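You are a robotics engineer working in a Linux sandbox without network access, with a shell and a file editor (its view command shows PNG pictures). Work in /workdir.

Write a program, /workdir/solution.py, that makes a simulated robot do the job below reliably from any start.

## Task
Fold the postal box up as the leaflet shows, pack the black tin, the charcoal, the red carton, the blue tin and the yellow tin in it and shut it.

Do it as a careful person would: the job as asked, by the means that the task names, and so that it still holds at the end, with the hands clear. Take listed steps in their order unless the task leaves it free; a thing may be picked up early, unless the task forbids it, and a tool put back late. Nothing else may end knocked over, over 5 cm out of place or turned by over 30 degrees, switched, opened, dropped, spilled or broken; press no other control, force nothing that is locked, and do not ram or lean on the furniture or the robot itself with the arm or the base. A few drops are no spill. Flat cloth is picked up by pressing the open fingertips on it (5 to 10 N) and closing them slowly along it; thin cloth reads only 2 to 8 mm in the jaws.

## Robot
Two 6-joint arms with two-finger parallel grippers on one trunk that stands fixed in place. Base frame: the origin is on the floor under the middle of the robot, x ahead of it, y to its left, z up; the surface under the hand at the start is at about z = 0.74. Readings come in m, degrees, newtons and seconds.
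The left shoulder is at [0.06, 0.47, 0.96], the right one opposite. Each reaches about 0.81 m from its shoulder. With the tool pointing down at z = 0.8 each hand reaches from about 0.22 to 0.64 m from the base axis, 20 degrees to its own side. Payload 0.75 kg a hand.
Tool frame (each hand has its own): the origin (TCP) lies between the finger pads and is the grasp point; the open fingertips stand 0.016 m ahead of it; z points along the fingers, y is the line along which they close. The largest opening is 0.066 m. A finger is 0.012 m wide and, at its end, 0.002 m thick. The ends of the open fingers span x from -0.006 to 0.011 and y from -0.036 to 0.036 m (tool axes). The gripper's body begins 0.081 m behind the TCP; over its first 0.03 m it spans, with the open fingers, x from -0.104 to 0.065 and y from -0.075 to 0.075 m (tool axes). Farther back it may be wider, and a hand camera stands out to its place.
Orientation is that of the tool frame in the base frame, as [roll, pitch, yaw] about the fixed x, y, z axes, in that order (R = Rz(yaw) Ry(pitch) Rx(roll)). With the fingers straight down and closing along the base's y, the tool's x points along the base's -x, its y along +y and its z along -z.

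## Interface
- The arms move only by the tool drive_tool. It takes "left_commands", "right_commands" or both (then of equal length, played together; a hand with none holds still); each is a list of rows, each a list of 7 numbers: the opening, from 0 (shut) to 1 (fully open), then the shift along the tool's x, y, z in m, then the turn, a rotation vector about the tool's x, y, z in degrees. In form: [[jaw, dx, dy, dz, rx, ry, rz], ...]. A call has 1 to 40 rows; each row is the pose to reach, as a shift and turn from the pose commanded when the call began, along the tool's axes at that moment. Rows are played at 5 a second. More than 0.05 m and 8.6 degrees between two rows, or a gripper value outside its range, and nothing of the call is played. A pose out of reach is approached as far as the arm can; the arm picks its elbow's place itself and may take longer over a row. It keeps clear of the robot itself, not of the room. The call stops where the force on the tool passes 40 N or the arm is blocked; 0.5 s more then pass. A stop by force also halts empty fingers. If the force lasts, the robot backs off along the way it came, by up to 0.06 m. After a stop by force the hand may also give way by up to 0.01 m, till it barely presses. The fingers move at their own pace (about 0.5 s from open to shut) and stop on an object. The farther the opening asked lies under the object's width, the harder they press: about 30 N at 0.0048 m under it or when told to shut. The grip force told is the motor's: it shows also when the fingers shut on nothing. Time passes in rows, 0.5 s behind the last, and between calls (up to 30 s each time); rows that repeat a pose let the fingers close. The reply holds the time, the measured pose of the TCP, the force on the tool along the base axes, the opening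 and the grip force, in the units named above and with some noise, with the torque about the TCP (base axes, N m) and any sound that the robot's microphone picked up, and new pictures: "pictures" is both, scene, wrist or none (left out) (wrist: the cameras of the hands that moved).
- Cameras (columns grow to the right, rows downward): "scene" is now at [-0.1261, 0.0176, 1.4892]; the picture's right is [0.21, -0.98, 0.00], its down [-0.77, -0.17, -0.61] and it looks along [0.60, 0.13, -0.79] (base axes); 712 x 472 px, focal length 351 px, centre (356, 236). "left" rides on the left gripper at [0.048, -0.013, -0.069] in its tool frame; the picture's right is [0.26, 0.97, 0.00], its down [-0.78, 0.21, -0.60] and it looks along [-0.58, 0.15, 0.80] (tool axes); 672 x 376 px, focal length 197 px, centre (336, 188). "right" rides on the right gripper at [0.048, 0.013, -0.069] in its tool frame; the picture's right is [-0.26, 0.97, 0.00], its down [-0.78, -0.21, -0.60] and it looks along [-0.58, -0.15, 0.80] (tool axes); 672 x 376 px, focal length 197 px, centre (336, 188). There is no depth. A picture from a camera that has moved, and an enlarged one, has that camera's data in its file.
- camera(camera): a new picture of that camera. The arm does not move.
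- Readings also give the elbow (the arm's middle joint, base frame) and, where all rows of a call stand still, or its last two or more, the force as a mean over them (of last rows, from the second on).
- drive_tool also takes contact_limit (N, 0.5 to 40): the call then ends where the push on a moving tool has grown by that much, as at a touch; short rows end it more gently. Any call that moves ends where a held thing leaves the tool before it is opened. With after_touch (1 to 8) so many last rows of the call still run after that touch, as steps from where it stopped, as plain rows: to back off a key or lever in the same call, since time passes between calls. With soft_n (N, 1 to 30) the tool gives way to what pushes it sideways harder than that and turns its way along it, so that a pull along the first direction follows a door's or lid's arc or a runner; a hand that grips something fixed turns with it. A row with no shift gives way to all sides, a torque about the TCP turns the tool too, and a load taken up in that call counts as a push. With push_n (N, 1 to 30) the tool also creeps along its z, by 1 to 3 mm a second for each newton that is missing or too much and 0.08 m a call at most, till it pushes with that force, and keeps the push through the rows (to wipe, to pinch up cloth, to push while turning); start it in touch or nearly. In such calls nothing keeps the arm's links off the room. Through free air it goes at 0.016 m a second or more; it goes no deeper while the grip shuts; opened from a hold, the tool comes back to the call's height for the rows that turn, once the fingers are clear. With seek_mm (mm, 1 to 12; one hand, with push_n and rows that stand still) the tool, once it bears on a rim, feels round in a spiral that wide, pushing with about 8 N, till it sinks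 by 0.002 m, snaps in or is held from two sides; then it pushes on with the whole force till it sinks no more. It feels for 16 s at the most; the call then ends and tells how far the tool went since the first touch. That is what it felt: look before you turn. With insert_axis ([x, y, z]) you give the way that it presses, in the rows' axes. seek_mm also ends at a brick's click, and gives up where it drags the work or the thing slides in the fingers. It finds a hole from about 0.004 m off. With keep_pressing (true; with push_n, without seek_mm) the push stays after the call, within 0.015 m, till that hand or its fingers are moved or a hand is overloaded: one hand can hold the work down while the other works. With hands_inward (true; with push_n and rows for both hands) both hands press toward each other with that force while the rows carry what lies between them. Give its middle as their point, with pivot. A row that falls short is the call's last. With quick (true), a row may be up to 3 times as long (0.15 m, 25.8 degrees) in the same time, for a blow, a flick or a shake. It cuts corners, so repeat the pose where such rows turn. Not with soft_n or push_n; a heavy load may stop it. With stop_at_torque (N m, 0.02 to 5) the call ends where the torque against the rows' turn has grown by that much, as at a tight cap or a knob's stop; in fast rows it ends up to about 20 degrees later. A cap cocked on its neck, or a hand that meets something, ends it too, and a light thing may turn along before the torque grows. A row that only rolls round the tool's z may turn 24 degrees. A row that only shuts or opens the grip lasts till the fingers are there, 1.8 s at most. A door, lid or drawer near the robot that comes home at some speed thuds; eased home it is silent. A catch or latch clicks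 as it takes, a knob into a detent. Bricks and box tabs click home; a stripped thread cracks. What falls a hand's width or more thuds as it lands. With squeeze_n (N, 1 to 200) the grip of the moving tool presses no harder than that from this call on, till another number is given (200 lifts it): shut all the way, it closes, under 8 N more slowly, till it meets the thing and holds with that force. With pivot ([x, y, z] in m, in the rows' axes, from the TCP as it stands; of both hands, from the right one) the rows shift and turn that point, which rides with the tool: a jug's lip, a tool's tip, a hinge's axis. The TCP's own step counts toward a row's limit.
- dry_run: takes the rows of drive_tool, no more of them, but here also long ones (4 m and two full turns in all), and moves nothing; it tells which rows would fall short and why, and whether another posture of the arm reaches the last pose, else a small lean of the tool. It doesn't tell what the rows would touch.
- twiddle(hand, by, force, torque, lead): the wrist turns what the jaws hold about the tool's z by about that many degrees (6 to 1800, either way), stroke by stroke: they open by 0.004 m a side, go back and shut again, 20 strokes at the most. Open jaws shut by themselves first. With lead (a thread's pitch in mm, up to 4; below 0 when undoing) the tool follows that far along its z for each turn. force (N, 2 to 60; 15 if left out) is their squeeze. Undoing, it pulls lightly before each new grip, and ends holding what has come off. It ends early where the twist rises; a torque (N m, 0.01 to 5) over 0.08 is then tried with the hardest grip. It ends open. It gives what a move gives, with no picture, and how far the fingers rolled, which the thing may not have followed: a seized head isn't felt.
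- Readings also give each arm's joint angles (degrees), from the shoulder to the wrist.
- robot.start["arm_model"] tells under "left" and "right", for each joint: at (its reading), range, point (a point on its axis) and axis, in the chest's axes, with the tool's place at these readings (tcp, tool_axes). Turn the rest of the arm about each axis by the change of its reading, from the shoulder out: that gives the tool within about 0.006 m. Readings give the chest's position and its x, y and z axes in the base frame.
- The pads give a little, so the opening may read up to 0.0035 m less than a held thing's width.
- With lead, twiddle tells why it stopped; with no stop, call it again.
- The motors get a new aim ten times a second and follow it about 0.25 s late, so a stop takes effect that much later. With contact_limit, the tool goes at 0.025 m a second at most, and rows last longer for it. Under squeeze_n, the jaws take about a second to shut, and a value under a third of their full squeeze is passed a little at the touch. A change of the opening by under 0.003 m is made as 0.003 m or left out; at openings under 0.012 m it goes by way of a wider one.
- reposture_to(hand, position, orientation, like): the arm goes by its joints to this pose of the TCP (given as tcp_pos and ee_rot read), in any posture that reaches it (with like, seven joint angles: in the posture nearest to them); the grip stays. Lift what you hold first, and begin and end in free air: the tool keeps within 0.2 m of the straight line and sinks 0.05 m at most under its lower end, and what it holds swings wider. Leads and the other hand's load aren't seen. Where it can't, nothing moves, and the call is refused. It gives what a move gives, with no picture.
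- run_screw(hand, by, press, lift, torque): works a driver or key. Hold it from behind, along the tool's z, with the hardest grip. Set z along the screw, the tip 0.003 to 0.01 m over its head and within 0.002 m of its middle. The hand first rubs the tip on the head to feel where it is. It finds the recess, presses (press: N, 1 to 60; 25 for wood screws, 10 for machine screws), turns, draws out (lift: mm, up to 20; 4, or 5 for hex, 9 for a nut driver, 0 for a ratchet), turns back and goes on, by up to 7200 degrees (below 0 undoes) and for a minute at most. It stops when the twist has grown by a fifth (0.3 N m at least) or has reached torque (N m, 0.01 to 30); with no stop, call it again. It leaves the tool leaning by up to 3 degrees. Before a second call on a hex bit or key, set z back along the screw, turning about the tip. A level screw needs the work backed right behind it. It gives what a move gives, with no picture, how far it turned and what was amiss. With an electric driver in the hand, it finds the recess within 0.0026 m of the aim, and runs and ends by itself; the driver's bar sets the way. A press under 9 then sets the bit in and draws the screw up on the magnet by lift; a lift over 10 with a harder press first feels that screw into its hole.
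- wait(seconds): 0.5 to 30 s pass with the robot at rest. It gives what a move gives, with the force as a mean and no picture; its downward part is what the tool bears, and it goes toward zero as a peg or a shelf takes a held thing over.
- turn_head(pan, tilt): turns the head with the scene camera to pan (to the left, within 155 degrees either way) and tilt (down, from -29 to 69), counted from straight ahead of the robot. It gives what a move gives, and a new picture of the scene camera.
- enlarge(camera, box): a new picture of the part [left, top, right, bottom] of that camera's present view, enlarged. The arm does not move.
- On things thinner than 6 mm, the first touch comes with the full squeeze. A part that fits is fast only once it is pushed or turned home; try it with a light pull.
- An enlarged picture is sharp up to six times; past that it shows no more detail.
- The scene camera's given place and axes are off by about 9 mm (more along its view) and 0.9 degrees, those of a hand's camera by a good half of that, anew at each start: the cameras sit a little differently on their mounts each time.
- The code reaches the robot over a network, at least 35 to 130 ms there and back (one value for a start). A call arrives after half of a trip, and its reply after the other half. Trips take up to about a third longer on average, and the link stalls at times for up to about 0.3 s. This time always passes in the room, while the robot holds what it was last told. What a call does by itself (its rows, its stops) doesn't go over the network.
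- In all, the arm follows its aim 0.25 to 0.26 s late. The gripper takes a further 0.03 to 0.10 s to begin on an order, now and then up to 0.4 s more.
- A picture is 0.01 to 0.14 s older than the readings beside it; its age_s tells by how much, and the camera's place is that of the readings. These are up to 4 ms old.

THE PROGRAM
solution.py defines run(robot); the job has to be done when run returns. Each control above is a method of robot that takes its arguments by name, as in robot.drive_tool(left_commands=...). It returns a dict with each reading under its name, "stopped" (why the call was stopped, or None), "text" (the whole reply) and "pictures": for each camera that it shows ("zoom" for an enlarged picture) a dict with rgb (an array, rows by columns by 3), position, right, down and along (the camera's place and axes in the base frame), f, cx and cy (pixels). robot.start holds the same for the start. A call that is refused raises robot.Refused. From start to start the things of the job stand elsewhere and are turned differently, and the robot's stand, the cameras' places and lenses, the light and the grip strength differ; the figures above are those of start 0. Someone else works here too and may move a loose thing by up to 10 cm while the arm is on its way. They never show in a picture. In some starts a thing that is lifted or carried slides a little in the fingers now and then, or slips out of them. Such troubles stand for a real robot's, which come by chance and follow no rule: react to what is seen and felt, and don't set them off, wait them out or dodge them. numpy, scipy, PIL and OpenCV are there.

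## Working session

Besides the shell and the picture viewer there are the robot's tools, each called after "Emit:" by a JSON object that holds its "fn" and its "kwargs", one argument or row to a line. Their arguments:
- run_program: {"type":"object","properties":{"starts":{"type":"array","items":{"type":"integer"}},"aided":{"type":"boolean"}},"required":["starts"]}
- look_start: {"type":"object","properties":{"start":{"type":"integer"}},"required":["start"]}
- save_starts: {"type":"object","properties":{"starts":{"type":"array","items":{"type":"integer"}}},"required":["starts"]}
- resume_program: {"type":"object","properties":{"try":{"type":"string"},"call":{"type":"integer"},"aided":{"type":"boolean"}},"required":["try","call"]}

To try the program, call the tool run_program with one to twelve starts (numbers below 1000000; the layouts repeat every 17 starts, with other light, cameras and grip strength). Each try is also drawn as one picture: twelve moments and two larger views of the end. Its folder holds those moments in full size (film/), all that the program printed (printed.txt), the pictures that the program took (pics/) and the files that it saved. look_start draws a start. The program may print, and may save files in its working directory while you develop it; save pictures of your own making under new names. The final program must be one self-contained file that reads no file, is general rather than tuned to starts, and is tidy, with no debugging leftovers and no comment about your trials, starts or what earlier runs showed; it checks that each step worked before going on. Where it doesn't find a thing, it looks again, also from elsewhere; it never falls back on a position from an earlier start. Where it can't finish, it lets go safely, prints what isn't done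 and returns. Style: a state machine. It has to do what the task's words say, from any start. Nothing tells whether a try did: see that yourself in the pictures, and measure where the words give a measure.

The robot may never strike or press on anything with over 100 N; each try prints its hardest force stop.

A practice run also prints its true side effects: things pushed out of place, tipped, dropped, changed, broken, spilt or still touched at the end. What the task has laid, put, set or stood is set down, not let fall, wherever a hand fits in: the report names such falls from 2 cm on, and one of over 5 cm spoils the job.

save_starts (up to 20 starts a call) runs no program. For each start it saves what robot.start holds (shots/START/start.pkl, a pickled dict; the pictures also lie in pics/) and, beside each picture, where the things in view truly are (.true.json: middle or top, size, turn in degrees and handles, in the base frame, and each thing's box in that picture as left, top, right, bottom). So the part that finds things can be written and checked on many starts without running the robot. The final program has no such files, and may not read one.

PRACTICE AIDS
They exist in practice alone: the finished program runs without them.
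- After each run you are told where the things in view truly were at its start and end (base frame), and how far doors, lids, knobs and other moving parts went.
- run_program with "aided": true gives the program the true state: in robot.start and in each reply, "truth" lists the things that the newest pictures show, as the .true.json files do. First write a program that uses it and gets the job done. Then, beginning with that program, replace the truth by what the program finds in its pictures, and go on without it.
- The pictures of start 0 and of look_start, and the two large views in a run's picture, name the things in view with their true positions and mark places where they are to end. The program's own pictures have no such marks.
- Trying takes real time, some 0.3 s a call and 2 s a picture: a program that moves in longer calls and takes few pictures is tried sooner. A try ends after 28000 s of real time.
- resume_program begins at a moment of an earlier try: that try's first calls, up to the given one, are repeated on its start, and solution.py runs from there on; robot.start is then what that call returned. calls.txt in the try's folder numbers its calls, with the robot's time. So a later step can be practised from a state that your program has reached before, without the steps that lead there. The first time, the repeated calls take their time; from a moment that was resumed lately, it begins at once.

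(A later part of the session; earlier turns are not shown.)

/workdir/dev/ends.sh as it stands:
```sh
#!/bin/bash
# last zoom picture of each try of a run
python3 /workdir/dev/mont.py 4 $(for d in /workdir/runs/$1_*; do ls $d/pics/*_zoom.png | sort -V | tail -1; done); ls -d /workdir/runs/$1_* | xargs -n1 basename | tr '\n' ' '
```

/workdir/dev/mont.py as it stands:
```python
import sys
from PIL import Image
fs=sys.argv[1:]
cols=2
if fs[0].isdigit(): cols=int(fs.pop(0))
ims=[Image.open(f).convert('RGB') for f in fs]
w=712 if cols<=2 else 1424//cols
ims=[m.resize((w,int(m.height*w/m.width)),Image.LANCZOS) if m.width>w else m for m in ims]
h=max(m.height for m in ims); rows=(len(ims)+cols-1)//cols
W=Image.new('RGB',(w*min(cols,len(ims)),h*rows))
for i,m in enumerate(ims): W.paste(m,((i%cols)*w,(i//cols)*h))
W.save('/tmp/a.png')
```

Emit:
{"fn": "run_program", "kwargs": {
  "starts": [214,215,216,217,218,219,220,221,222,223]
}}

```text
start 214: the program ran to its end; ended at 1011 s after 550 calls; force stops 0; side effects: none; picture: runs/105_start214/film.png
truly, at the start (base frame, m): postal box middle [0.38, -0.167, 0.741], turned -176.0 degrees; black tin middle [0.521, 0.119, 0.758], turned -92.0 degrees; postal box inside top [0.38, -0.169, 0.743], turned -176.0 degrees; charcoal middle [0.447, 0.13, 0.758], turned -99.0 degrees; red carton middle [0.383, 0.14, 0.757], turned -106.0 degrees; blue tin middle [0.324, 0.186, 0.758], turned -99.0 degrees; yellow tin middle [0.284, 0.121, 0.758], turned -99.0 degrees; order board middle [0.403, 0.137, 0.744], turned -99.0 degrees; picture ledge middle [0.455, 0.272, 0.748], turned 0.0 degrees; postal box right side middle [0.259, -0.175, 0.741], turned to 0.0 degrees (shut 90.0, open 0.0); postal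 box front wall middle [0.373, -0.062, 0.741], turned to -0.0 degrees (shut 90.0, open 0.0); postal box right front ear middle [0.252, -0.068, 0.741], turned to -0.0 degrees (shut 90.0, open 0.0); postal box wall top middle [0.371, -0.035, 0.741], turned to -0.0 degrees (shut 90.0, open 0.0); top rail middle [0.3, 0.35, 0.746], turned -90.0 degrees; postal box inner wall middle [0.369, -0.008, 0.741], turned to -0.0 degrees (shut 90.0, open 0.0); easel upright middle [0.456, 0.363, 0.749], turned -90.0 degrees
truly, at the end (base frame, m): postal box middle [0.358, -0.045, 0.741], turned -175.0 degrees; black tin middle [0.358, -0.076, 0.753], turned -86.0 degrees; postal box inside top [0.358, -0.047, 0.743], turned -175.0 degrees; charcoal middle [0.415, -0.066, 0.753], turned -86.0 degrees; red carton middle [0.304, -0.078, 0.752], turned -85.0 degrees; blue tin middle [0.363, -0.004, 0.753], turned -93.0 degrees; yellow tin middle [0.307, -0.009, 0.753], turned -94.0 degrees; ledge peg middle [0.284, 0.49, 0.747], turned -90.0 degrees; wing nut middle [0.285, 0.542, 0.749], turned -90.0 degrees; folded yellow painting shirt middle [0.41, -0.625, 0.771], turned -89.0 degrees; top rail middle [0.3, 0.35, 0.746], turned -90.0 degrees; folded yellow painting shirt middle [0.42, -0.621, 0.75], turned -91.0 degrees; easel foot middle [0.45, 0.42, 0.766], turned -90.0 degrees; wing nut middle [0.285, 0.608, 0.749], turned -90.0 degrees; easel upright middle [0.456, 0.363, 0.749], turned -90.0 degrees; weighted easel sole middle [0.435, 0.575, 0.754], turned -90.0 degrees
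truly, parts that move: postal box right side turns from 90 (shut) to 0 (open) degrees: 0 at the start, -0.8 to 149 on the way, 89.8 at the end; postal box front wall turns from 90 (shut) to 0 (open) degrees: -0 at the start, -0.3 to 90.5 on the way, 89.4 at the end; postal box right front ear turns from 90 (shut) to 0 (open) degrees: -0 at the start, -30.3 to 146.3 on the way, 89.6 at the end; postal box wall top turns from 90 (shut) to 0 (open) degrees: -0 at the start, -0.3 to 97.4 on the way, 94.5 at the end; postal box inner wall turns from 90 (shut) to 0 (open) degrees: -0 at the start, -0 to 109.1 on the way, 84.7 at the end; postal box lid flap turns from 90 (shut) to 0 (open) degrees: 0 at the start, -18.7 to 116.9 on the way, 85.2 at the end; postal box right lid wing turns from 90 (shut) to 0 (open) degrees: 0 at the start, -0.1 to 148 on the way, 87.5 at the end; postal box lid turns from 90 (shut) to 0 (open) degrees: 0 at the start, -0.4 to 94.9 on the way, 94.5 at the end

start 215: the program ran to its end; ended at 1009 s after 553 calls; force stops 0; side effects: none; picture: runs/105_start215/film.png
truly, at the start (base frame, m): postal box middle [0.351, -0.198, 0.741], turned 154.0 degrees; black tin middle [0.517, 0.104, 0.758], turned -81.0 degrees; postal box inside top [0.351, -0.2, 0.743], turned 154.0 degrees; charcoal middle [0.442, 0.102, 0.758], turned -88.0 degrees; red carton middle [0.377, 0.099, 0.757], turned -95.0 degrees; blue tin middle [0.311, 0.133, 0.758], turned -88.0 degrees; yellow tin middle [0.283, 0.062, 0.758], turned -88.0 degrees; order board middle [0.397, 0.1, 0.744], turned -88.0 degrees; postal box front wall middle [0.398, -0.103, 0.741], turned to -0.0 degrees (shut 90.0, open 0.0); postal box right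 side middle [0.243, -0.145, 0.741], turned to 0.0 degrees (shut 90.0, open 0.0); postal box right front ear middle [0.291, -0.049, 0.741], turned to -0.0 degrees (shut 90.0, open 0.0); postal box wall top middle [0.41, -0.079, 0.741], turned to -0.0 degrees (shut 90.0, open 0.0); postal box inner wall middle [0.422, -0.055, 0.741], turned to -0.0 degrees (shut 90.0, open 0.0); picture ledge middle [0.455, 0.222, 0.748], turned 0.0 degrees; postal box back wall middle [0.305, -0.293, 0.741], turned to -0.0 degrees (shut 90.0, open 0.0); top rail middle [0.3, 0.3, 0.746], turned -90.0 degrees
truly, at the end (base frame, m): postal box middle [0.342, -0.059, 0.741], turned -179.0 degrees; black tin middle [0.343, -0.086, 0.753], turned -89.0 degrees; postal box inside top [0.342, -0.061, 0.743], turned -179.0 degrees; charcoal middle [0.405, -0.083, 0.753], turned -88.0 degrees; red carton middle [0.29, -0.09, 0.752], turned -89.0 degrees; blue tin middle [0.352, -0.017, 0.753], turned -88.0 degrees; yellow tin middle [0.297, -0.015, 0.753], turned -88.0 degrees; wing nut middle [0.285, 0.492, 0.749], turned -90.0 degrees; ledge peg middle [0.284, 0.44, 0.747], turned -90.0 degrees; wing nut middle [0.285, 0.558, 0.749], turned -90.0 degrees; folded yellow painting shirt middle [0.41, -0.675, 0.771], turned -89.0 degrees; ledge peg middle [0.284, 0.61, 0.747], turned -90.0 degrees; folded yellow painting shirt middle [0.42, -0.671, 0.75], turned -91.0 degrees; weighted easel sole middle [0.435, 0.525, 0.754], turned -90.0 degrees; top rail middle [0.3, 0.3, 0.746], turned -90.0 degrees; easel foot middle [0.45, 0.37, 0.766], turned -90.0 degrees
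truly, parts that move: postal box front wall turns from 90 (shut) to 0 (open) degrees: -0 at the start, -2.4 to 90.5 on the way, 89.4 at the end; postal box right side turns from 90 (shut) to 0 (open) degrees: 0 at the start, -0.2 to 153 on the way, 90.2 at the end; postal box right front ear turns from 90 (shut) to 0 (open) degrees: -0 at the start, -45.7 to 146.9 on the way, 89.6 at the end; postal box wall top turns from 90 (shut) to 0 (open) degrees: -0 at the start, -0.3 to 97.5 on the way, 94.3 at the end; postal box inner wall turns from 90 (shut) to 0 (open) degrees: -0 at the start, -0 to 108.7 on the way, 84.8 at the end; postal box back wall turns from 90 (shut) to 0 (open) degrees: -0 at the start, -1.2 to 90.5 on the way, 87.4 at the end; postal box lid flap turns from 90 (shut) to 0 (open) degrees: 0 at the start, -18.9 to 118.4 on the way, 86.4 at the end; postal box left lid wing turns from 90 (shut) to 0 (open) degrees: 0 at the start, -0.7 to 152.4 on the way, 88.9 at the end

start 216: the program ran to its end; ended at 1042 s after 561 calls; force stops 0; side effects: none; picture: runs/105_start216/film.png
truly, at the start (base frame, m): postal box middle [0.404, -0.151, 0.741], turned 178.0 degrees; black tin middle [0.574, 0.159, 0.758], turned -76.0 degrees; postal box inside top [0.404, -0.153, 0.743], turned 178.0 degrees; charcoal middle [0.5, 0.149, 0.758], turned -83.0 degrees; red carton middle [0.435, 0.141, 0.757], turned -90.0 degrees; blue tin middle [0.366, 0.168, 0.758], turned -83.0 degrees; yellow tin middle [0.345, 0.095, 0.758], turned -83.0 degrees; postal box right side middle [0.283, -0.148, 0.741], turned to 0.0 degrees (shut 90.0, open 0.0); order board middle [0.455, 0.143, 0.744], turned -83.0 degrees; postal box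 right back ear middle [0.28, -0.253, 0.741], turned to 0.0 degrees (shut 90.0, open 0.0); postal box right front ear middle [0.287, -0.04, 0.741], turned to -0.0 degrees (shut 90.0, open 0.0); postal box back wall middle [0.401, -0.257, 0.741], turned to -0.0 degrees (shut 90.0, open 0.0); top rail middle [0.35, 0.35, 0.746], turned -90.0 degrees; postal box front wall middle [0.407, -0.045, 0.741], turned to -0.0 degrees (shut 90.0, open 0.0); picture ledge middle [0.505, 0.272, 0.748], turned 0.0 degrees; postal box wall top middle [0.408, -0.018, 0.741], turned to -0.0 degrees (shut 90.0, open 0.0)
truly, at the end (base frame, m): postal box middle [0.363, -0.048, 0.741], turned -174.0 degrees; black tin middle [0.364, -0.078, 0.753], turned -84.0 degrees; postal box inside top [0.363, -0.049, 0.743], turned -174.0 degrees; charcoal middle [0.42, -0.064, 0.753], turned -84.0 degrees; red carton middle [0.312, -0.08, 0.752], turned -84.0 degrees; blue tin middle [0.367, -0.007, 0.753], turned -76.0 degrees; yellow tin middle [0.313, -0.014, 0.753], turned -76.0 degrees; ledge peg middle [0.333, 0.49, 0.747], turned -90.0 degrees; wing nut middle [0.335, 0.542, 0.749], turned -90.0 degrees; top rail middle [0.35, 0.35, 0.746], turned -90.0 degrees; folded yellow painting shirt middle [0.46, -0.625, 0.771], turned -89.0 degrees; wing nut middle [0.335, 0.608, 0.749], turned -90.0 degrees; folded yellow painting shirt middle [0.47, -0.62, 0.75], turned -91.0 degrees; easel foot middle [0.5, 0.42, 0.766], turned -90.0 degrees; ledge peg middle [0.333, 0.66, 0.747], turned -90.0 degrees; weighted easel sole middle [0.485, 0.575, 0.754], turned -90.0 degrees
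truly, parts that move: postal box right side turns from 90 (shut) to 0 (open) degrees: 0 at the start, -0.8 to 150.2 on the way, 89.8 at the end; postal box right back ear turns from 90 (shut) to 0 (open) degrees: 0 at the start, -36.5 to 150.8 on the way, 89.6 at the end; postal box right front ear turns from 90 (shut) to 0 (open) degrees: -0 at the start, -35.2 to 146.6 on the way, 89.6 at the end; postal box back wall turns from 90 (shut) to 0 (open) degrees: -0 at the start, -1 to 90.5 on the way, 87.4 at the end; postal box front wall turns from 90 (shut) to 0 (open) degrees: -0 at the start, -1.8 to 90.5 on the way, 89.4 at the end; postal box wall top turns from 90 (shut) to 0 (open) degrees: -0 at the start, -0.3 to 97.5 on the way, 94.6 at the end; postal box lid flap turns from 90 (shut) to 0 (open) degrees: 0 at the start, -17.3 to 117.2 on the way, 86.4 at the end; postal box right lid wing turns from 90 (shut) to 0 (open) degrees: 0 at the start, -0.3 to 149.1 on the way, 88.1 at the end

start 217: the program ran to its end; ended at 1011 s after 547 calls; force stops 0; side effects: none; picture: runs/105_start217/film.png
truly, at the start (base frame, m): postal box middle [0.405, -0.183, 0.741], turned -156.0 degrees; black tin middle [0.552, 0.141, 0.758], turned -82.0 degrees; postal box inside top [0.405, -0.184, 0.743], turned -156.0 degrees; charcoal middle [0.477, 0.14, 0.758], turned -90.0 degrees; red carton middle [0.412, 0.139, 0.757], turned -96.0 degrees; blue tin middle [0.346, 0.173, 0.758], turned -89.0 degrees; yellow tin middle [0.318, 0.103, 0.758], turned -89.0 degrees; order board middle [0.432, 0.139, 0.744], turned -89.0 degrees; postal box inner wall middle [0.34, -0.036, 0.741], turned to 0.0 degrees (shut 90.0, open 0.0);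 postal box wall top middle [0.351, -0.061, 0.741], turned to -0.0 degrees (shut 90.0, open 0.0); postal box right front ear middle [0.251, -0.133, 0.741], turned to -0.0 degrees (shut 90.0, open 0.0); postal box front wall middle [0.362, -0.086, 0.741], turned to -0.0 degrees (shut 90.0, open 0.0); postal box right side middle [0.294, -0.231, 0.741], turned to 0.0 degrees (shut 90.0, open 0.0); postal box left front ear middle [0.472, -0.036, 0.741], turned to -0.0 degrees (shut 90.0, open 0.0); picture ledge middle [0.505, 0.272, 0.748], turned 0.0 degrees; top rail middle [0.35, 0.35, 0.746], turned -90.0 degrees
truly, at the end (base frame, m): postal box middle [0.354, -0.04, 0.741], turned -174.0 degrees; black tin middle [0.356, -0.064, 0.753], turned -84.0 degrees; postal box inside top [0.354, -0.042, 0.743], turned -174.0 degrees; charcoal middle [0.415, -0.055, 0.753], turned -84.0 degrees; red carton middle [0.304, -0.071, 0.752], turned -84.0 degrees; blue tin middle [0.36, 0.005, 0.753], turned -83.0 degrees; yellow tin middle [0.305, -0.002, 0.753], turned -83.0 degrees; ledge peg middle [0.334, 0.49, 0.747], turned -90.0 degrees; wing nut middle [0.335, 0.542, 0.749], turned -90.0 degrees; top rail middle [0.35, 0.35, 0.746], turned -90.0 degrees; folded yellow painting shirt middle [0.46, -0.625, 0.771], turned -89.0 degrees; wing nut middle [0.335, 0.608, 0.749], turned -90.0 degrees; folded yellow painting shirt middle [0.47, -0.621, 0.75], turned -91.0 degrees; ledge peg middle [0.334, 0.66, 0.747], turned -90.0 degrees; easel foot middle [0.5, 0.42, 0.766], turned -90.0 degrees; weighted easel sole middle [0.485, 0.575, 0.754], turned -90.0 degrees
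truly, parts that move: postal box inner wall turns from 90 (shut) to 0 (open) degrees: 0 at the start, 0 to 106.3 on the way, 85.4 at the end; postal box wall top turns from 90 (shut) to 0 (open) degrees: -0 at the start, -0.3 to 96.9 on the way, 93.8 at the end; postal box right front ear turns from 90 (shut) to 0 (open) degrees: -0 at the start, -27.9 to 145.6 on the way, 89.6 at the end; postal box front wall turns from 90 (shut) to 0 (open) degrees: -0 at the start, -0.8 to 90.5 on the way, 89.4 at the end; postal box right side turns from 90 (shut) to 0 (open) degrees: 0 at the start, -0.8 to 146.5 on the way, 89.8 at the end; postal box left front ear turns from 90 (shut) to 0 (open) degrees: -0 at the start, -36.6 to 145.5 on the way, 89.6 at the end; postal box right lid wing turns from 90 (shut) to 0 (open) degrees: 0 at the start, 0 to 150.6 on the way, 88.2 at the end; postal box left side turns from 90 (shut) to 0 (open) degrees: 0 at the start, -0.7 to 150.6 on the way, 89.9 at the end

start 218: the program ran to its end; ended at 1019 s after 562 calls; force stops 0; side effects: none; picture: runs/105_start218/film.png
truly, at the start (base frame, m): postal box middle [0.42, -0.142, 0.741], turned -168.0 degrees; black tin middle [0.544, 0.13, 0.758], turned -85.0 degrees; postal box inside top [0.421, -0.144, 0.743], turned -168.0 degrees; charcoal middle [0.469, 0.133, 0.758], turned -92.0 degrees; red carton middle [0.404, 0.135, 0.757], turned -99.0 degrees; blue tin middle [0.34, 0.173, 0.758], turned -92.0 degrees; yellow tin middle [0.308, 0.104, 0.758], turned -92.0 degrees; postal box right side middle [0.302, -0.168, 0.741], turned to 0.0 degrees (shut 90.0, open 0.0); postal box right front ear middle [0.28, -0.063, 0.741], turned to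 -0.0 degrees (shut 90.0, open 0.0); postal box front wall middle [0.398, -0.039, 0.741], turned to -0.0 degrees (shut 90.0, open 0.0); postal box wall top middle [0.392, -0.012, 0.741], turned to -0.0 degrees (shut 90.0, open 0.0); postal box inner wall middle [0.386, 0.014, 0.741], turned to 0.0 degrees (shut 90.0, open 0.0); postal box right back ear middle [0.325, -0.271, 0.741], turned to 0.0 degrees (shut 90.0, open 0.0); postal box back wall middle [0.443, -0.245, 0.741], turned to -0.0 degrees (shut 90.0, open 0.0); order board middle [0.424, 0.134, 0.744], turned -92.0 degrees; postal box left side middle [0.538, -0.116, 0.741], turned to 0.0 degrees (shut 90.0, open 0.0)
truly, at the end (base frame, m): postal box middle [0.349, -0.039, 0.741], turned -174.0 degrees; black tin middle [0.353, -0.068, 0.753], turned -85.0 degrees; charcoal middle [0.408, -0.052, 0.753], turned -84.0 degrees; red carton middle [0.3, -0.069, 0.752], turned -85.0 degrees; blue tin middle [0.355, 0.009, 0.753], turned -86.0 degrees; yellow tin middle [0.3, 0.001, 0.753], turned -86.0 degrees; ledge peg middle [0.333, 0.49, 0.747], turned -90.0 degrees; wing nut middle [0.335, 0.542, 0.749], turned -90.0 degrees; top rail middle [0.35, 0.35, 0.746], turned -90.0 degrees; wing nut middle [0.335, 0.608, 0.749], turned -90.0 degrees; folded yellow painting shirt middle [0.46, -0.625, 0.771], turned -89.0 degrees; folded yellow painting shirt middle [0.47, -0.62, 0.75], turned -91.0 degrees; ledge peg middle [0.333, 0.66, 0.747], turned -90.0 degrees; easel foot middle [0.5, 0.42, 0.766], turned -90.0 degrees; weighted easel sole middle [0.485, 0.575, 0.754], turned -90.0 degrees; easel upright middle [0.505, 0.363, 0.749], turned -90.0 degrees
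truly, parts that move: postal box right side turns from 90 (shut) to 0 (open) degrees: 0 at the start, -1.3 to 150.4 on the way, 90 at the end; postal box right front ear turns from 90 (shut) to 0 (open) degrees: -0 at the start, -36.1 to 145.6 on the way, 89.6 at the end; postal box front wall turns from 90 (shut) to 0 (open) degrees: -0 at the start, -1.9 to 90.5 on the way, 89.4 at the end; postal box wall top turns from 90 (shut) to 0 (open) degrees: -0 at the start, -0.3 to 97.5 on the way, 93.6 at the end; postal box inner wall turns from 90 (shut) to 0 (open) degrees: 0 at the start, 0 to 106.3 on the way, 85.6 at the end; postal box right back ear turns from 90 (shut) to 0 (open) degrees: 0 at the start, -37.3 to 153.6 on the way, 89.5 at the end; postal box back wall turns from 90 (shut) to 0 (open) degrees: -0 at the start, -1.2 to 90.5 on the way, 87.4 at the end; postal box left side turns from 90 (shut) to 0 (open) degrees: 0 at the start, -0.8 to 151.9 on the way, 89.9 at the end

start 219: the program ran to its end; ended at 1028 s after 557 calls; force stops 0; side effects: none; picture: runs/105_start219/film.png
truly, at the start (base frame, m): postal box middle [0.428, -0.114, 0.741], turned 179.0 degrees; black tin middle [0.551, 0.138, 0.758], turned -85.0 degrees; postal box inside top [0.428, -0.116, 0.743], turned 179.0 degrees; charcoal middle [0.476, 0.141, 0.758], turned -92.0 degrees; red carton middle [0.411, 0.143, 0.757], turned -99.0 degrees; blue tin middle [0.348, 0.181, 0.758], turned -92.0 degrees; yellow tin middle [0.315, 0.112, 0.758], turned -92.0 degrees; postal box right side middle [0.307, -0.111, 0.741], turned to 0.0 degrees (shut 90.0, open 0.0); postal box right back ear middle [0.305, -0.217, 0.741], turned to 0.0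 degrees (shut 90.0, open 0.0); postal box right front ear middle [0.309, -0.004, 0.741], turned to -0.0 degrees (shut 90.0, open 0.0); postal box back wall middle [0.425, -0.22, 0.741], turned to -0.0 degrees (shut 90.0, open 0.0); postal box front wall middle [0.43, -0.008, 0.741], turned to -0.0 degrees (shut 90.0, open 0.0); postal box wall top middle [0.43, 0.019, 0.741], turned to -0.0 degrees (shut 90.0, open 0.0); postal box right lid wing middle [0.313, -0.321, 0.741], turned to 0.0 degrees (shut 90.0, open 0.0); postal box inner wall middle [0.431, 0.046, 0.741], turned to 0.0 degrees (shut 90.0, open 0.0); postal box left side middle [0.548, -0.116, 0.741], turned to 0.0 degrees (shut 90.0, open 0.0)
truly, at the end (base frame, m): postal box middle [0.363, -0.039, 0.741], turned -174.0 degrees; black tin middle [0.366, -0.067, 0.753], turned -85.0 degrees; postal box inside top [0.364, -0.041, 0.743], turned -174.0 degrees; charcoal middle [0.423, -0.059, 0.753], turned -84.0 degrees; red carton middle [0.313, -0.072, 0.752], turned -84.0 degrees; blue tin middle [0.369, 0.002, 0.753], turned -87.0 degrees; yellow tin middle [0.314, -0.002, 0.753], turned -86.0 degrees; ledge peg middle [0.334, 0.49, 0.747], turned -90.0 degrees; wing nut middle [0.335, 0.542, 0.749], turned -90.0 degrees; top rail middle [0.35, 0.35, 0.746], turned -90.0 degrees; folded yellow painting shirt middle [0.46, -0.625, 0.771], turned -89.0 degrees; wing nut middle [0.335, 0.608, 0.749], turned -90.0 degrees; folded yellow painting shirt middle [0.47, -0.621, 0.75], turned -91.0 degrees; easel foot middle [0.5, 0.42, 0.766], turned -90.0 degrees; ledge peg middle [0.334, 0.66, 0.747], turned -90.0 degrees; weighted easel sole middle [0.485, 0.575, 0.754], turned -90.0 degrees
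truly, parts that move: postal box right side turns from 90 (shut) to 0 (open) degrees: 0 at the start, -0.2 to 148.6 on the way, 89.8 at the end; postal box right back ear turns from 90 (shut) to 0 (open) degrees: 0 at the start, -30.7 to 150.5 on the way, 89.5 at the end; postal box right front ear turns from 90 (shut) to 0 (open) degrees: -0 at the start, -29 to 146.5 on the way, 89.6 at the end; postal box back wall turns from 90 (shut) to 0 (open) degrees: -0 at the start, -1.4 to 90.5 on the way, 87.4 at the end; postal box front wall turns from 90 (shut) to 0 (open) degrees: -0 at the start, -0.5 to 90.6 on the way, 89.4 at the end; postal box wall top turns from 90 (shut) to 0 (open) degrees: -0 at the start, -0.3 to 97.1 on the way, 93.4 at the end; postal box right lid wing turns from 90 (shut) to 0 (open) degrees: 0 at the start, 0 to 149 on the way, 88.1 at the end; postal box inner wall turns from 90 (shut) to 0 (open) degrees: 0 at the start, 0 to 109.2 on the way, 85.8 at the end

start 220: the program ran to its end; ended at 1018 s after 554 calls; force stops 0; side effects: none; picture: runs/105_start220/film.png
truly, at the start (base frame, m): postal box middle [0.405, -0.167, 0.741], turned -158.0 degrees; black tin middle [0.552, 0.134, 0.758], turned -89.0 degrees; postal box inside top [0.406, -0.169, 0.743], turned -158.0 degrees; charcoal middle [0.478, 0.142, 0.758], turned -96.0 degrees; red carton middle [0.413, 0.148, 0.757], turned -103.0 degrees; blue tin middle [0.352, 0.191, 0.758], turned -96.0 degrees; yellow tin middle [0.315, 0.124, 0.758], turned -96.0 degrees; postal box front wall middle [0.367, -0.069, 0.741], turned to -0.0 degrees (shut 90.0, open 0.0); order board middle [0.433, 0.146, 0.744], turned -96.0 degrees; postal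 box wall top middle [0.357, -0.044, 0.741], turned to -0.0 degrees (shut 90.0, open 0.0); postal box inner wall middle [0.347, -0.019, 0.741], turned to 0.0 degrees (shut 90.0, open 0.0); postal box right front ear middle [0.254, -0.112, 0.741], turned to -0.0 degrees (shut 90.0, open 0.0); picture ledge middle [0.505, 0.272, 0.748], turned 0.0 degrees; postal box right side middle [0.293, -0.212, 0.741], turned to 0.0 degrees (shut 90.0, open 0.0); top rail middle [0.35, 0.35, 0.746], turned -90.0 degrees; postal box left front ear middle [0.478, -0.023, 0.741], turned to -0.0 degrees (shut 90.0, open 0.0)
truly, at the end (base frame, m): postal box middle [0.357, -0.047, 0.741], turned -175.0 degrees; black tin middle [0.358, -0.076, 0.753], turned -85.0 degrees; postal box inside top [0.357, -0.049, 0.743], turned -175.0 degrees; charcoal middle [0.417, -0.067, 0.753], turned -85.0 degrees; red carton middle [0.305, -0.08, 0.752], turned -85.0 degrees; blue tin middle [0.363, -0.001, 0.753], turned -91.0 degrees; yellow tin middle [0.308, -0.006, 0.753], turned -91.0 degrees; ledge peg middle [0.334, 0.49, 0.747], turned -90.0 degrees; wing nut middle [0.335, 0.542, 0.749], turned -90.0 degrees; top rail middle [0.35, 0.35, 0.746], turned -90.0 degrees; folded yellow painting shirt middle [0.46, -0.625, 0.771], turned -89.0 degrees; wing nut middle [0.335, 0.608, 0.749], turned -90.0 degrees; folded yellow painting shirt middle [0.47, -0.621, 0.75], turned -91.0 degrees; easel foot middle [0.5, 0.42, 0.766], turned -90.0 degrees; ledge peg middle [0.334, 0.66, 0.747], turned -90.0 degrees; weighted easel sole middle [0.485, 0.575, 0.754], turned -90.0 degrees
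truly, parts that move: postal box front wall turns from 90 (shut) to 0 (open) degrees: -0 at the start, -1.3 to 90.5 on the way, 89.4 at the end; postal box wall top turns from 90 (shut) to 0 (open) degrees: -0 at the start, -0.3 to 97.3 on the way, 91.5 at the end; postal box inner wall turns from 90 (shut) to 0 (open) degrees: 0 at the start, 0 to 108.8 on the way, 87.7 at the end; postal box right front ear turns from 90 (shut) to 0 (open) degrees: -0 at the start, -22.1 to 145.8 on the way, 89.6 at the end; postal box right side turns from 90 (shut) to 0 (open) degrees: 0 at the start, -0.2 to 144.1 on the way, 89.4 at the end; postal box left front ear turns from 90 (shut) to 0 (open) degrees: -0 at the start, -33.7 to 144.7 on the way, 89.6 at the end; postal box right lid wing turns from 90 (shut) to 0 (open) degrees: 0 at the start, 0 to 151.8 on the way, 88.6 at the end; postal box left back ear turns from 90 (shut) to 0 (open) degrees: 0 at the start, -35 to 152 on the way, 89.4 at the end

start 221: the program ran to its end; ended at 1039 s after 554 calls; force stops 0; side effects: none; picture: runs/105_start221/film.png
truly, at the start (base frame, m): postal box middle [0.397, -0.122, 0.741], turned 153.0 degrees; black tin middle [0.518, 0.158, 0.758], turned -79.0 degrees; postal box inside top [0.397, -0.123, 0.743], turned 153.0 degrees; charcoal middle [0.443, 0.153, 0.758], turned -87.0 degrees; red carton middle [0.378, 0.149, 0.757], turned -93.0 degrees; blue tin middle [0.311, 0.18, 0.758], turned -86.0 degrees; yellow tin middle [0.286, 0.108, 0.758], turned -86.0 degrees; postal box right side middle [0.289, -0.068, 0.741], turned to 0.0 degrees (shut 90.0, open 0.0); postal box right front ear middle [0.338, 0.028, 0.741], turned to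 -0.0 degrees (shut 90.0, open 0.0); postal box front wall middle [0.445, -0.027, 0.741], turned to -0.0 degrees (shut 90.0, open 0.0); postal box right back ear middle [0.243, -0.162, 0.741], turned to 0.0 degrees (shut 90.0, open 0.0); postal box back wall middle [0.35, -0.216, 0.741], turned to -0.0 degrees (shut 90.0, open 0.0); postal box wall top middle [0.457, -0.003, 0.741], turned to -0.0 degrees (shut 90.0, open 0.0); postal box inner wall middle [0.469, 0.022, 0.741], turned to 0.0 degrees (shut 90.0, open 0.0); postal box left side middle [0.505, -0.176, 0.741], turned to 0.0 degrees (shut 90.0, open 0.0); postal box left front ear middle [0.553, -0.079, 0.741], turned to -0.0 degrees (shut 90.0, open 0.0)
truly, at the end (base frame, m): postal box middle [0.368, -0.044, 0.741], turned -174.0 degrees; black tin middle [0.368, -0.073, 0.753], turned -84.0 degrees; postal box inside top [0.369, -0.046, 0.743], turned -174.0 degrees; charcoal middle [0.426, -0.066, 0.753], turned -84.0 degrees; red carton middle [0.315, -0.078, 0.752], turned -84.0 degrees; blue tin middle [0.371, -0.003, 0.753], turned -80.0 degrees; yellow tin middle [0.317, -0.01, 0.753], turned -79.0 degrees; ledge peg middle [0.284, 0.49, 0.747], turned -90.0 degrees; folded yellow painting shirt middle [0.41, -0.625, 0.771], turned -89.0 degrees; wing nut middle [0.285, 0.542, 0.749], turned -90.0 degrees; top rail middle [0.3, 0.35, 0.746], turned -90.0 degrees; folded yellow painting shirt middle [0.42, -0.621, 0.75], turned -91.0 degrees; easel foot middle [0.45, 0.42, 0.766], turned -90.0 degrees; wing nut middle [0.285, 0.608, 0.749], turned -90.0 degrees; easel upright middle [0.456, 0.363, 0.749], turned -90.0 degrees; weighted easel sole middle [0.435, 0.575, 0.754], turned -90.0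 degrees
truly, parts that move: postal box right side turns from 90 (shut) to 0 (open) degrees: 0 at the start, -0.8 to 151.7 on the way, 90.5 at the end; postal box right front ear turns from 90 (shut) to 0 (open) degrees: -0 at the start, -41 to 146.6 on the way, 89.6 at the end; postal box front wall turns from 90 (shut) to 0 (open) degrees: -0 at the start, -1.4 to 90.5 on the way, 89.4 at the end; postal box right back ear turns from 90 (shut) to 0 (open) degrees: 0 at the start, -41.9 to 154.4 on the way, 89.5 at the end; postal box back wall turns from 90 (shut) to 0 (open) degrees: -0 at the start, -0.8 to 90.5 on the way, 87.4 at the end; postal box wall top turns from 90 (shut) to 0 (open) degrees: -0 at the start, -0.3 to 97.1 on the way, 94.1 at the end; postal box inner wall turns from 90 (shut) to 0 (open) degrees: 0 at the start, 0 to 110 on the way, 85.1 at the end; postal box left side turns from 90 (shut) to 0 (open) degrees: 0 at the start, -0.8 to 149.1 on the way, 90.6 at the end

start 222: the program ran to its end; ended at 1054 s after 563 calls; force stops 0; side effects: none; picture: runs/105_start222/film.png
truly, at the start (base frame, m): postal box middle [0.39, -0.136, 0.741], turned 177.0 degrees; black tin middle [0.525, 0.188, 0.758], turned -83.0 degrees; postal box inside top [0.39, -0.138, 0.743], turned 177.0 degrees; charcoal middle [0.45, 0.187, 0.758], turned -90.0 degrees; red carton middle [0.385, 0.186, 0.757], turned -97.0 degrees; blue tin middle [0.32, 0.222, 0.758], turned -90.0 degrees; yellow tin middle [0.29, 0.152, 0.758], turned -90.0 degrees; picture ledge middle [0.455, 0.322, 0.748], turned 0.0 degrees; postal box right side middle [0.27, -0.129, 0.741], turned to 0.0 degrees (shut 90.0, open 0.0); postal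 box right front ear middle [0.276, -0.022, 0.741], turned to -0.0 degrees (shut 90.0, open 0.0); order board middle [0.405, 0.187, 0.744], turned -90.0 degrees; easel upright middle [0.455, 0.413, 0.749], turned -90.0 degrees; postal box front wall middle [0.396, -0.031, 0.741], turned to -0.0 degrees (shut 90.0, open 0.0); top rail middle [0.3, 0.4, 0.746], turned -90.0 degrees; postal box wall top middle [0.398, -0.003, 0.741], turned to -0.0 degrees (shut 90.0, open 0.0); postal box right back ear middle [0.264, -0.234, 0.741], turned to 0.0 degrees (shut 90.0, open 0.0)
truly, at the end (base frame, m): postal box middle [0.356, -0.041, 0.741], turned -174.0 degrees; black tin middle [0.358, -0.072, 0.753], turned -84.0 degrees; postal box inside top [0.356, -0.043, 0.743], turned -174.0 degrees; charcoal middle [0.416, -0.06, 0.753], turned -84.0 degrees; red carton middle [0.306, -0.077, 0.752], turned -84.0 degrees; blue tin middle [0.361, 0.002, 0.753], turned -84.0 degrees; yellow tin middle [0.305, -0.005, 0.753], turned -84.0 degrees; folded yellow painting shirt middle [0.41, -0.579, 0.771], turned -91.0 degrees; top rail middle [0.3, 0.4, 0.746], turned -90.0 degrees; ledge peg middle [0.283, 0.54, 0.747], turned -90.0 degrees; folded yellow painting shirt middle [0.42, -0.577, 0.75], turned -93.0 degrees; wing nut middle [0.285, 0.592, 0.749], turned -90.0 degrees; easel foot middle [0.45, 0.47, 0.766], turned -90.0 degrees; easel upright middle [0.455, 0.413, 0.749], turned -90.0 degrees; wing nut middle [0.285, 0.658, 0.749], turned -90.0 degrees; weighted easel sole middle [0.435, 0.625, 0.754], turned -90.0 degrees
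truly, parts that move: postal box right side turns from 90 (shut) to 0 (open) degrees: 0 at the start, -0.6 to 152.2 on the way, 90.2 at the end; postal box right front ear turns from 90 (shut) to 0 (open) degrees: -0 at the start, -42.5 to 147.3 on the way, 89.6 at the end; postal box front wall turns from 90 (shut) to 0 (open) degrees: -0 at the start, -2.3 to 90.5 on the way, 89.4 at the end; postal box wall top turns from 90 (shut) to 0 (open) degrees: -0 at the start, -0.3 to 95.6 on the way, 93.5 at the end; postal box right back ear turns from 90 (shut) to 0 (open) degrees: 0 at the start, -43.3 to 153.4 on the way, 89.6 at the end; postal box lid flap turns from 90 (shut) to 0 (open) degrees: 0 at the start, -19 to 117.5 on the way, 86 at the end; postal box right lid wing turns from 90 (shut) to 0 (open) degrees: 0 at the start, 0 to 151.5 on the way, 89.6 at the end; postal box lid turns from 90 (shut) to 0 (open) degrees: 0 at the start, -0.5 to 93.7 on the way, 93.7 at the end

start 223: the program ran to its end; ended at 1071 s after 600 calls; force stops 0; side effects: none; picture: runs/105_start223/film.png
truly, at the start (base frame, m): postal box middle [0.443, -0.089, 0.741], turned -179.0 degrees; black tin middle [0.576, 0.196, 0.758], turned -84.0 degrees; postal box inside top [0.443, -0.091, 0.743], turned -179.0 degrees; charcoal middle [0.501, 0.197, 0.758], turned -91.0 degrees; red carton middle [0.436, 0.198, 0.757], turned -98.0 degrees; blue tin middle [0.371, 0.235, 0.758], turned -91.0 degrees; yellow tin middle [0.34, 0.166, 0.758], turned -91.0 degrees; order board middle [0.456, 0.198, 0.744], turned -91.0 degrees; postal box right side middle [0.323, -0.09, 0.741], turned to 0.0 degrees (shut 90.0, open 0.0); picture ledge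 middle [0.505, 0.322, 0.748], turned 0.0 degrees; postal box inner wall middle [0.442, 0.071, 0.741], turned to 0.0 degrees (shut 90.0, open 0.0); postal box right back ear middle [0.324, -0.195, 0.741], turned to 0.0 degrees (shut 90.0, open 0.0); top rail middle [0.35, 0.4, 0.746], turned -90.0 degrees; postal box right front ear middle [0.322, 0.017, 0.741], turned to -0.0 degrees (shut 90.0, open 0.0); postal box wall top middle [0.442, 0.044, 0.741], turned to -0.0 degrees (shut 90.0, open 0.0); postal box back wall middle [0.444, -0.195, 0.741], turned to -0.0 degrees (shut 90.0, open 0.0)
truly, at the end (base frame, m): postal box middle [0.364, -0.042, 0.741], turned -174.0 degrees; black tin middle [0.367, -0.072, 0.753], turned -85.0 degrees; postal box inside top [0.364, -0.043, 0.743], turned -174.0 degrees; charcoal middle [0.427, -0.062, 0.753], turned -84.0 degrees; red carton middle [0.312, -0.073, 0.752], turned -85.0 degrees; blue tin middle [0.37, 0.0, 0.753], turned -85.0 degrees; yellow tin middle [0.315, -0.008, 0.753], turned -86.0 degrees; ledge peg middle [0.333, 0.54, 0.747], turned -90.0 degrees; top rail middle [0.35, 0.4, 0.746], turned -90.0 degrees; folded yellow painting shirt middle [0.46, -0.574, 0.771], turned -89.0 degrees; wing nut middle [0.335, 0.592, 0.749], turned -90.0 degrees; folded yellow painting shirt middle [0.47, -0.57, 0.75], turned -91.0 degrees; easel foot middle [0.5, 0.47, 0.766], turned -90.0 degrees; wing nut middle [0.335, 0.658, 0.749], turned -90.0 degrees; easel upright middle [0.505, 0.413, 0.749], turned -90.0 degrees; weighted easel sole middle [0.485, 0.625, 0.754], turned -90.0 degrees
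truly, parts that move: postal box right side turns from 90 (shut) to 0 (open) degrees: 0 at the start, -0.7 to 148.3 on the way, 89.7 at the end; postal box inner wall turns from 90 (shut) to 0 (open) degrees: 0 at the start, 0 to 109.3 on the way, 86.1 at the end; postal box right back ear turns from 90 (shut) to 0 (open) degrees: 0 at the start, -29.6 to 154.4 on the way, 89.8 at the end; postal box right front ear turns from 90 (shut) to 0 (open) degrees: -0 at the start, -28 to 147.6 on the way, 89.6 at the end; postal box wall top turns from 90 (shut) to 0 (open) degrees: -0 at the start, -0.3 to 97.5 on the way, 93 at the end; postal box back wall turns from 90 (shut) to 0 (open) degrees: -0 at the start, -1 to 90.5 on the way, 87.4 at the end; postal box lid flap turns from 90 (shut) to 0 (open) degrees: 0 at the start, -18.6 to 118.3 on the way, 86.6 at the end; postal box left back ear turns from 90 (shut) to 0 (open) degrees: 0 at the start, -35.5 to 154.1 on the way, 89.4 at the end
```

```bash
cd /workdir && bash dev/ends.sh 105; cmp solution.py bak/final_105.py && grep -n "#" solution.py | cut -c1-150; grep -n "print(" solution.py
```

```text
105_start214 105_start215 105_start216 105_start217 105_start218 105_start219 105_start220 105_start221 105_start222 105_start223 20:# ---------------------------------------------------------------- geometry
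63:# -------------------------------------------------------------- kinematics
140:# -------------------------------------------------------------------- arms
146:# A waypoint: tool position and axes, opening to ask for, the wrench the tool is to exert,
147:# and whether it is meant to go in among the things on the table.
194:    # Joint offsets (6), shift (3) and tilt (2) of the shoulder, stretch of the links, camera's turn (3) and shift (3).
551:# ------------------------------------------------------- the box as a model
552:# The blank's frame: origin under the middle of its floor, x toward the near side, y toward the lid.
560:# The creases that stay square once the inner wall is down.
731:# Size across, along and up; place in the box; and the test that its colour passes.
808:# ------------------------------------------------------------------- seeing
1381:# ---------------------------------------------------------------- the sides
1382:# A flat side offers no hold. One finger pins it beside its back ear while the other bows that ear up;
1383:# the raised ear is a handle to bend the side up a little; then the side can be pinched and folded over.
1609:# ----------------------------------------------------------------- the ears
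1610:# The left hand holds the blank down while the right one pinches an ear and twists it in.
1611:# An ear that stays short of square jams the wall that rises under it; a front ear beyond square stops the inner wall.
1688:# ----------------------------------------------------------- the front wall
1689:# The right hand lifts the box by a side so that a finger of the left hand gets under the front strip and sweeps it
1690:# up and over. Then the left hand pushes the strip down inside the box, straddles the wall and squeezes the tabs home.
1692:# The angles of the strip's three creases, and the force that it takes to hold them.
1872:# ------------------------------------------------------------------ the lid
1873:# The left hand holds the tray by its front wall while the right one raises the lid and twists its wings and flap in.
1879:# The angles of the back wall's crease and the lid's, and the force that it takes to hold them.
2017:# ------------------------------------------------------------------- packing
2018:# The left hand grips each good across its width and sets it down in its place, where the wings and the flap pass it.
2030:# How the hand stands at a good: pitched along it, off its middle, leaning across it, and open wider by the gap.
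2200:# ------------------------------------------------------------------ shutting
2201:# The right hand pushes the lid over, then bears on it with one finger and backs the box with the other,
2202:# while a finger of the left hand pushes the flap in behind the front wall.
2286:# ------------------------------------------------------------ moving the box
2287:# Each fold is within the arms' reach only at some places, so the right hand slides the box there first.
2291:# Where a step is best done; how near the box may come to other things there, and how far it may overhang the table.
2381:# ------------------------------------------------------------------- the job
2383:# A step of the job: `place` is where the box best stands for it, and `plan` fits it to a place of the box, or fails.
2384:# A fold also has `act` to carry the plan out, the `outcomes` that it may leave, and the creases that are `loose` in it.
2524:    # The states.
2462:                print(f'setback: {setback}')
2656:        print(f'not done: {", ".join([*undone, "shutting the lid"])}')
```

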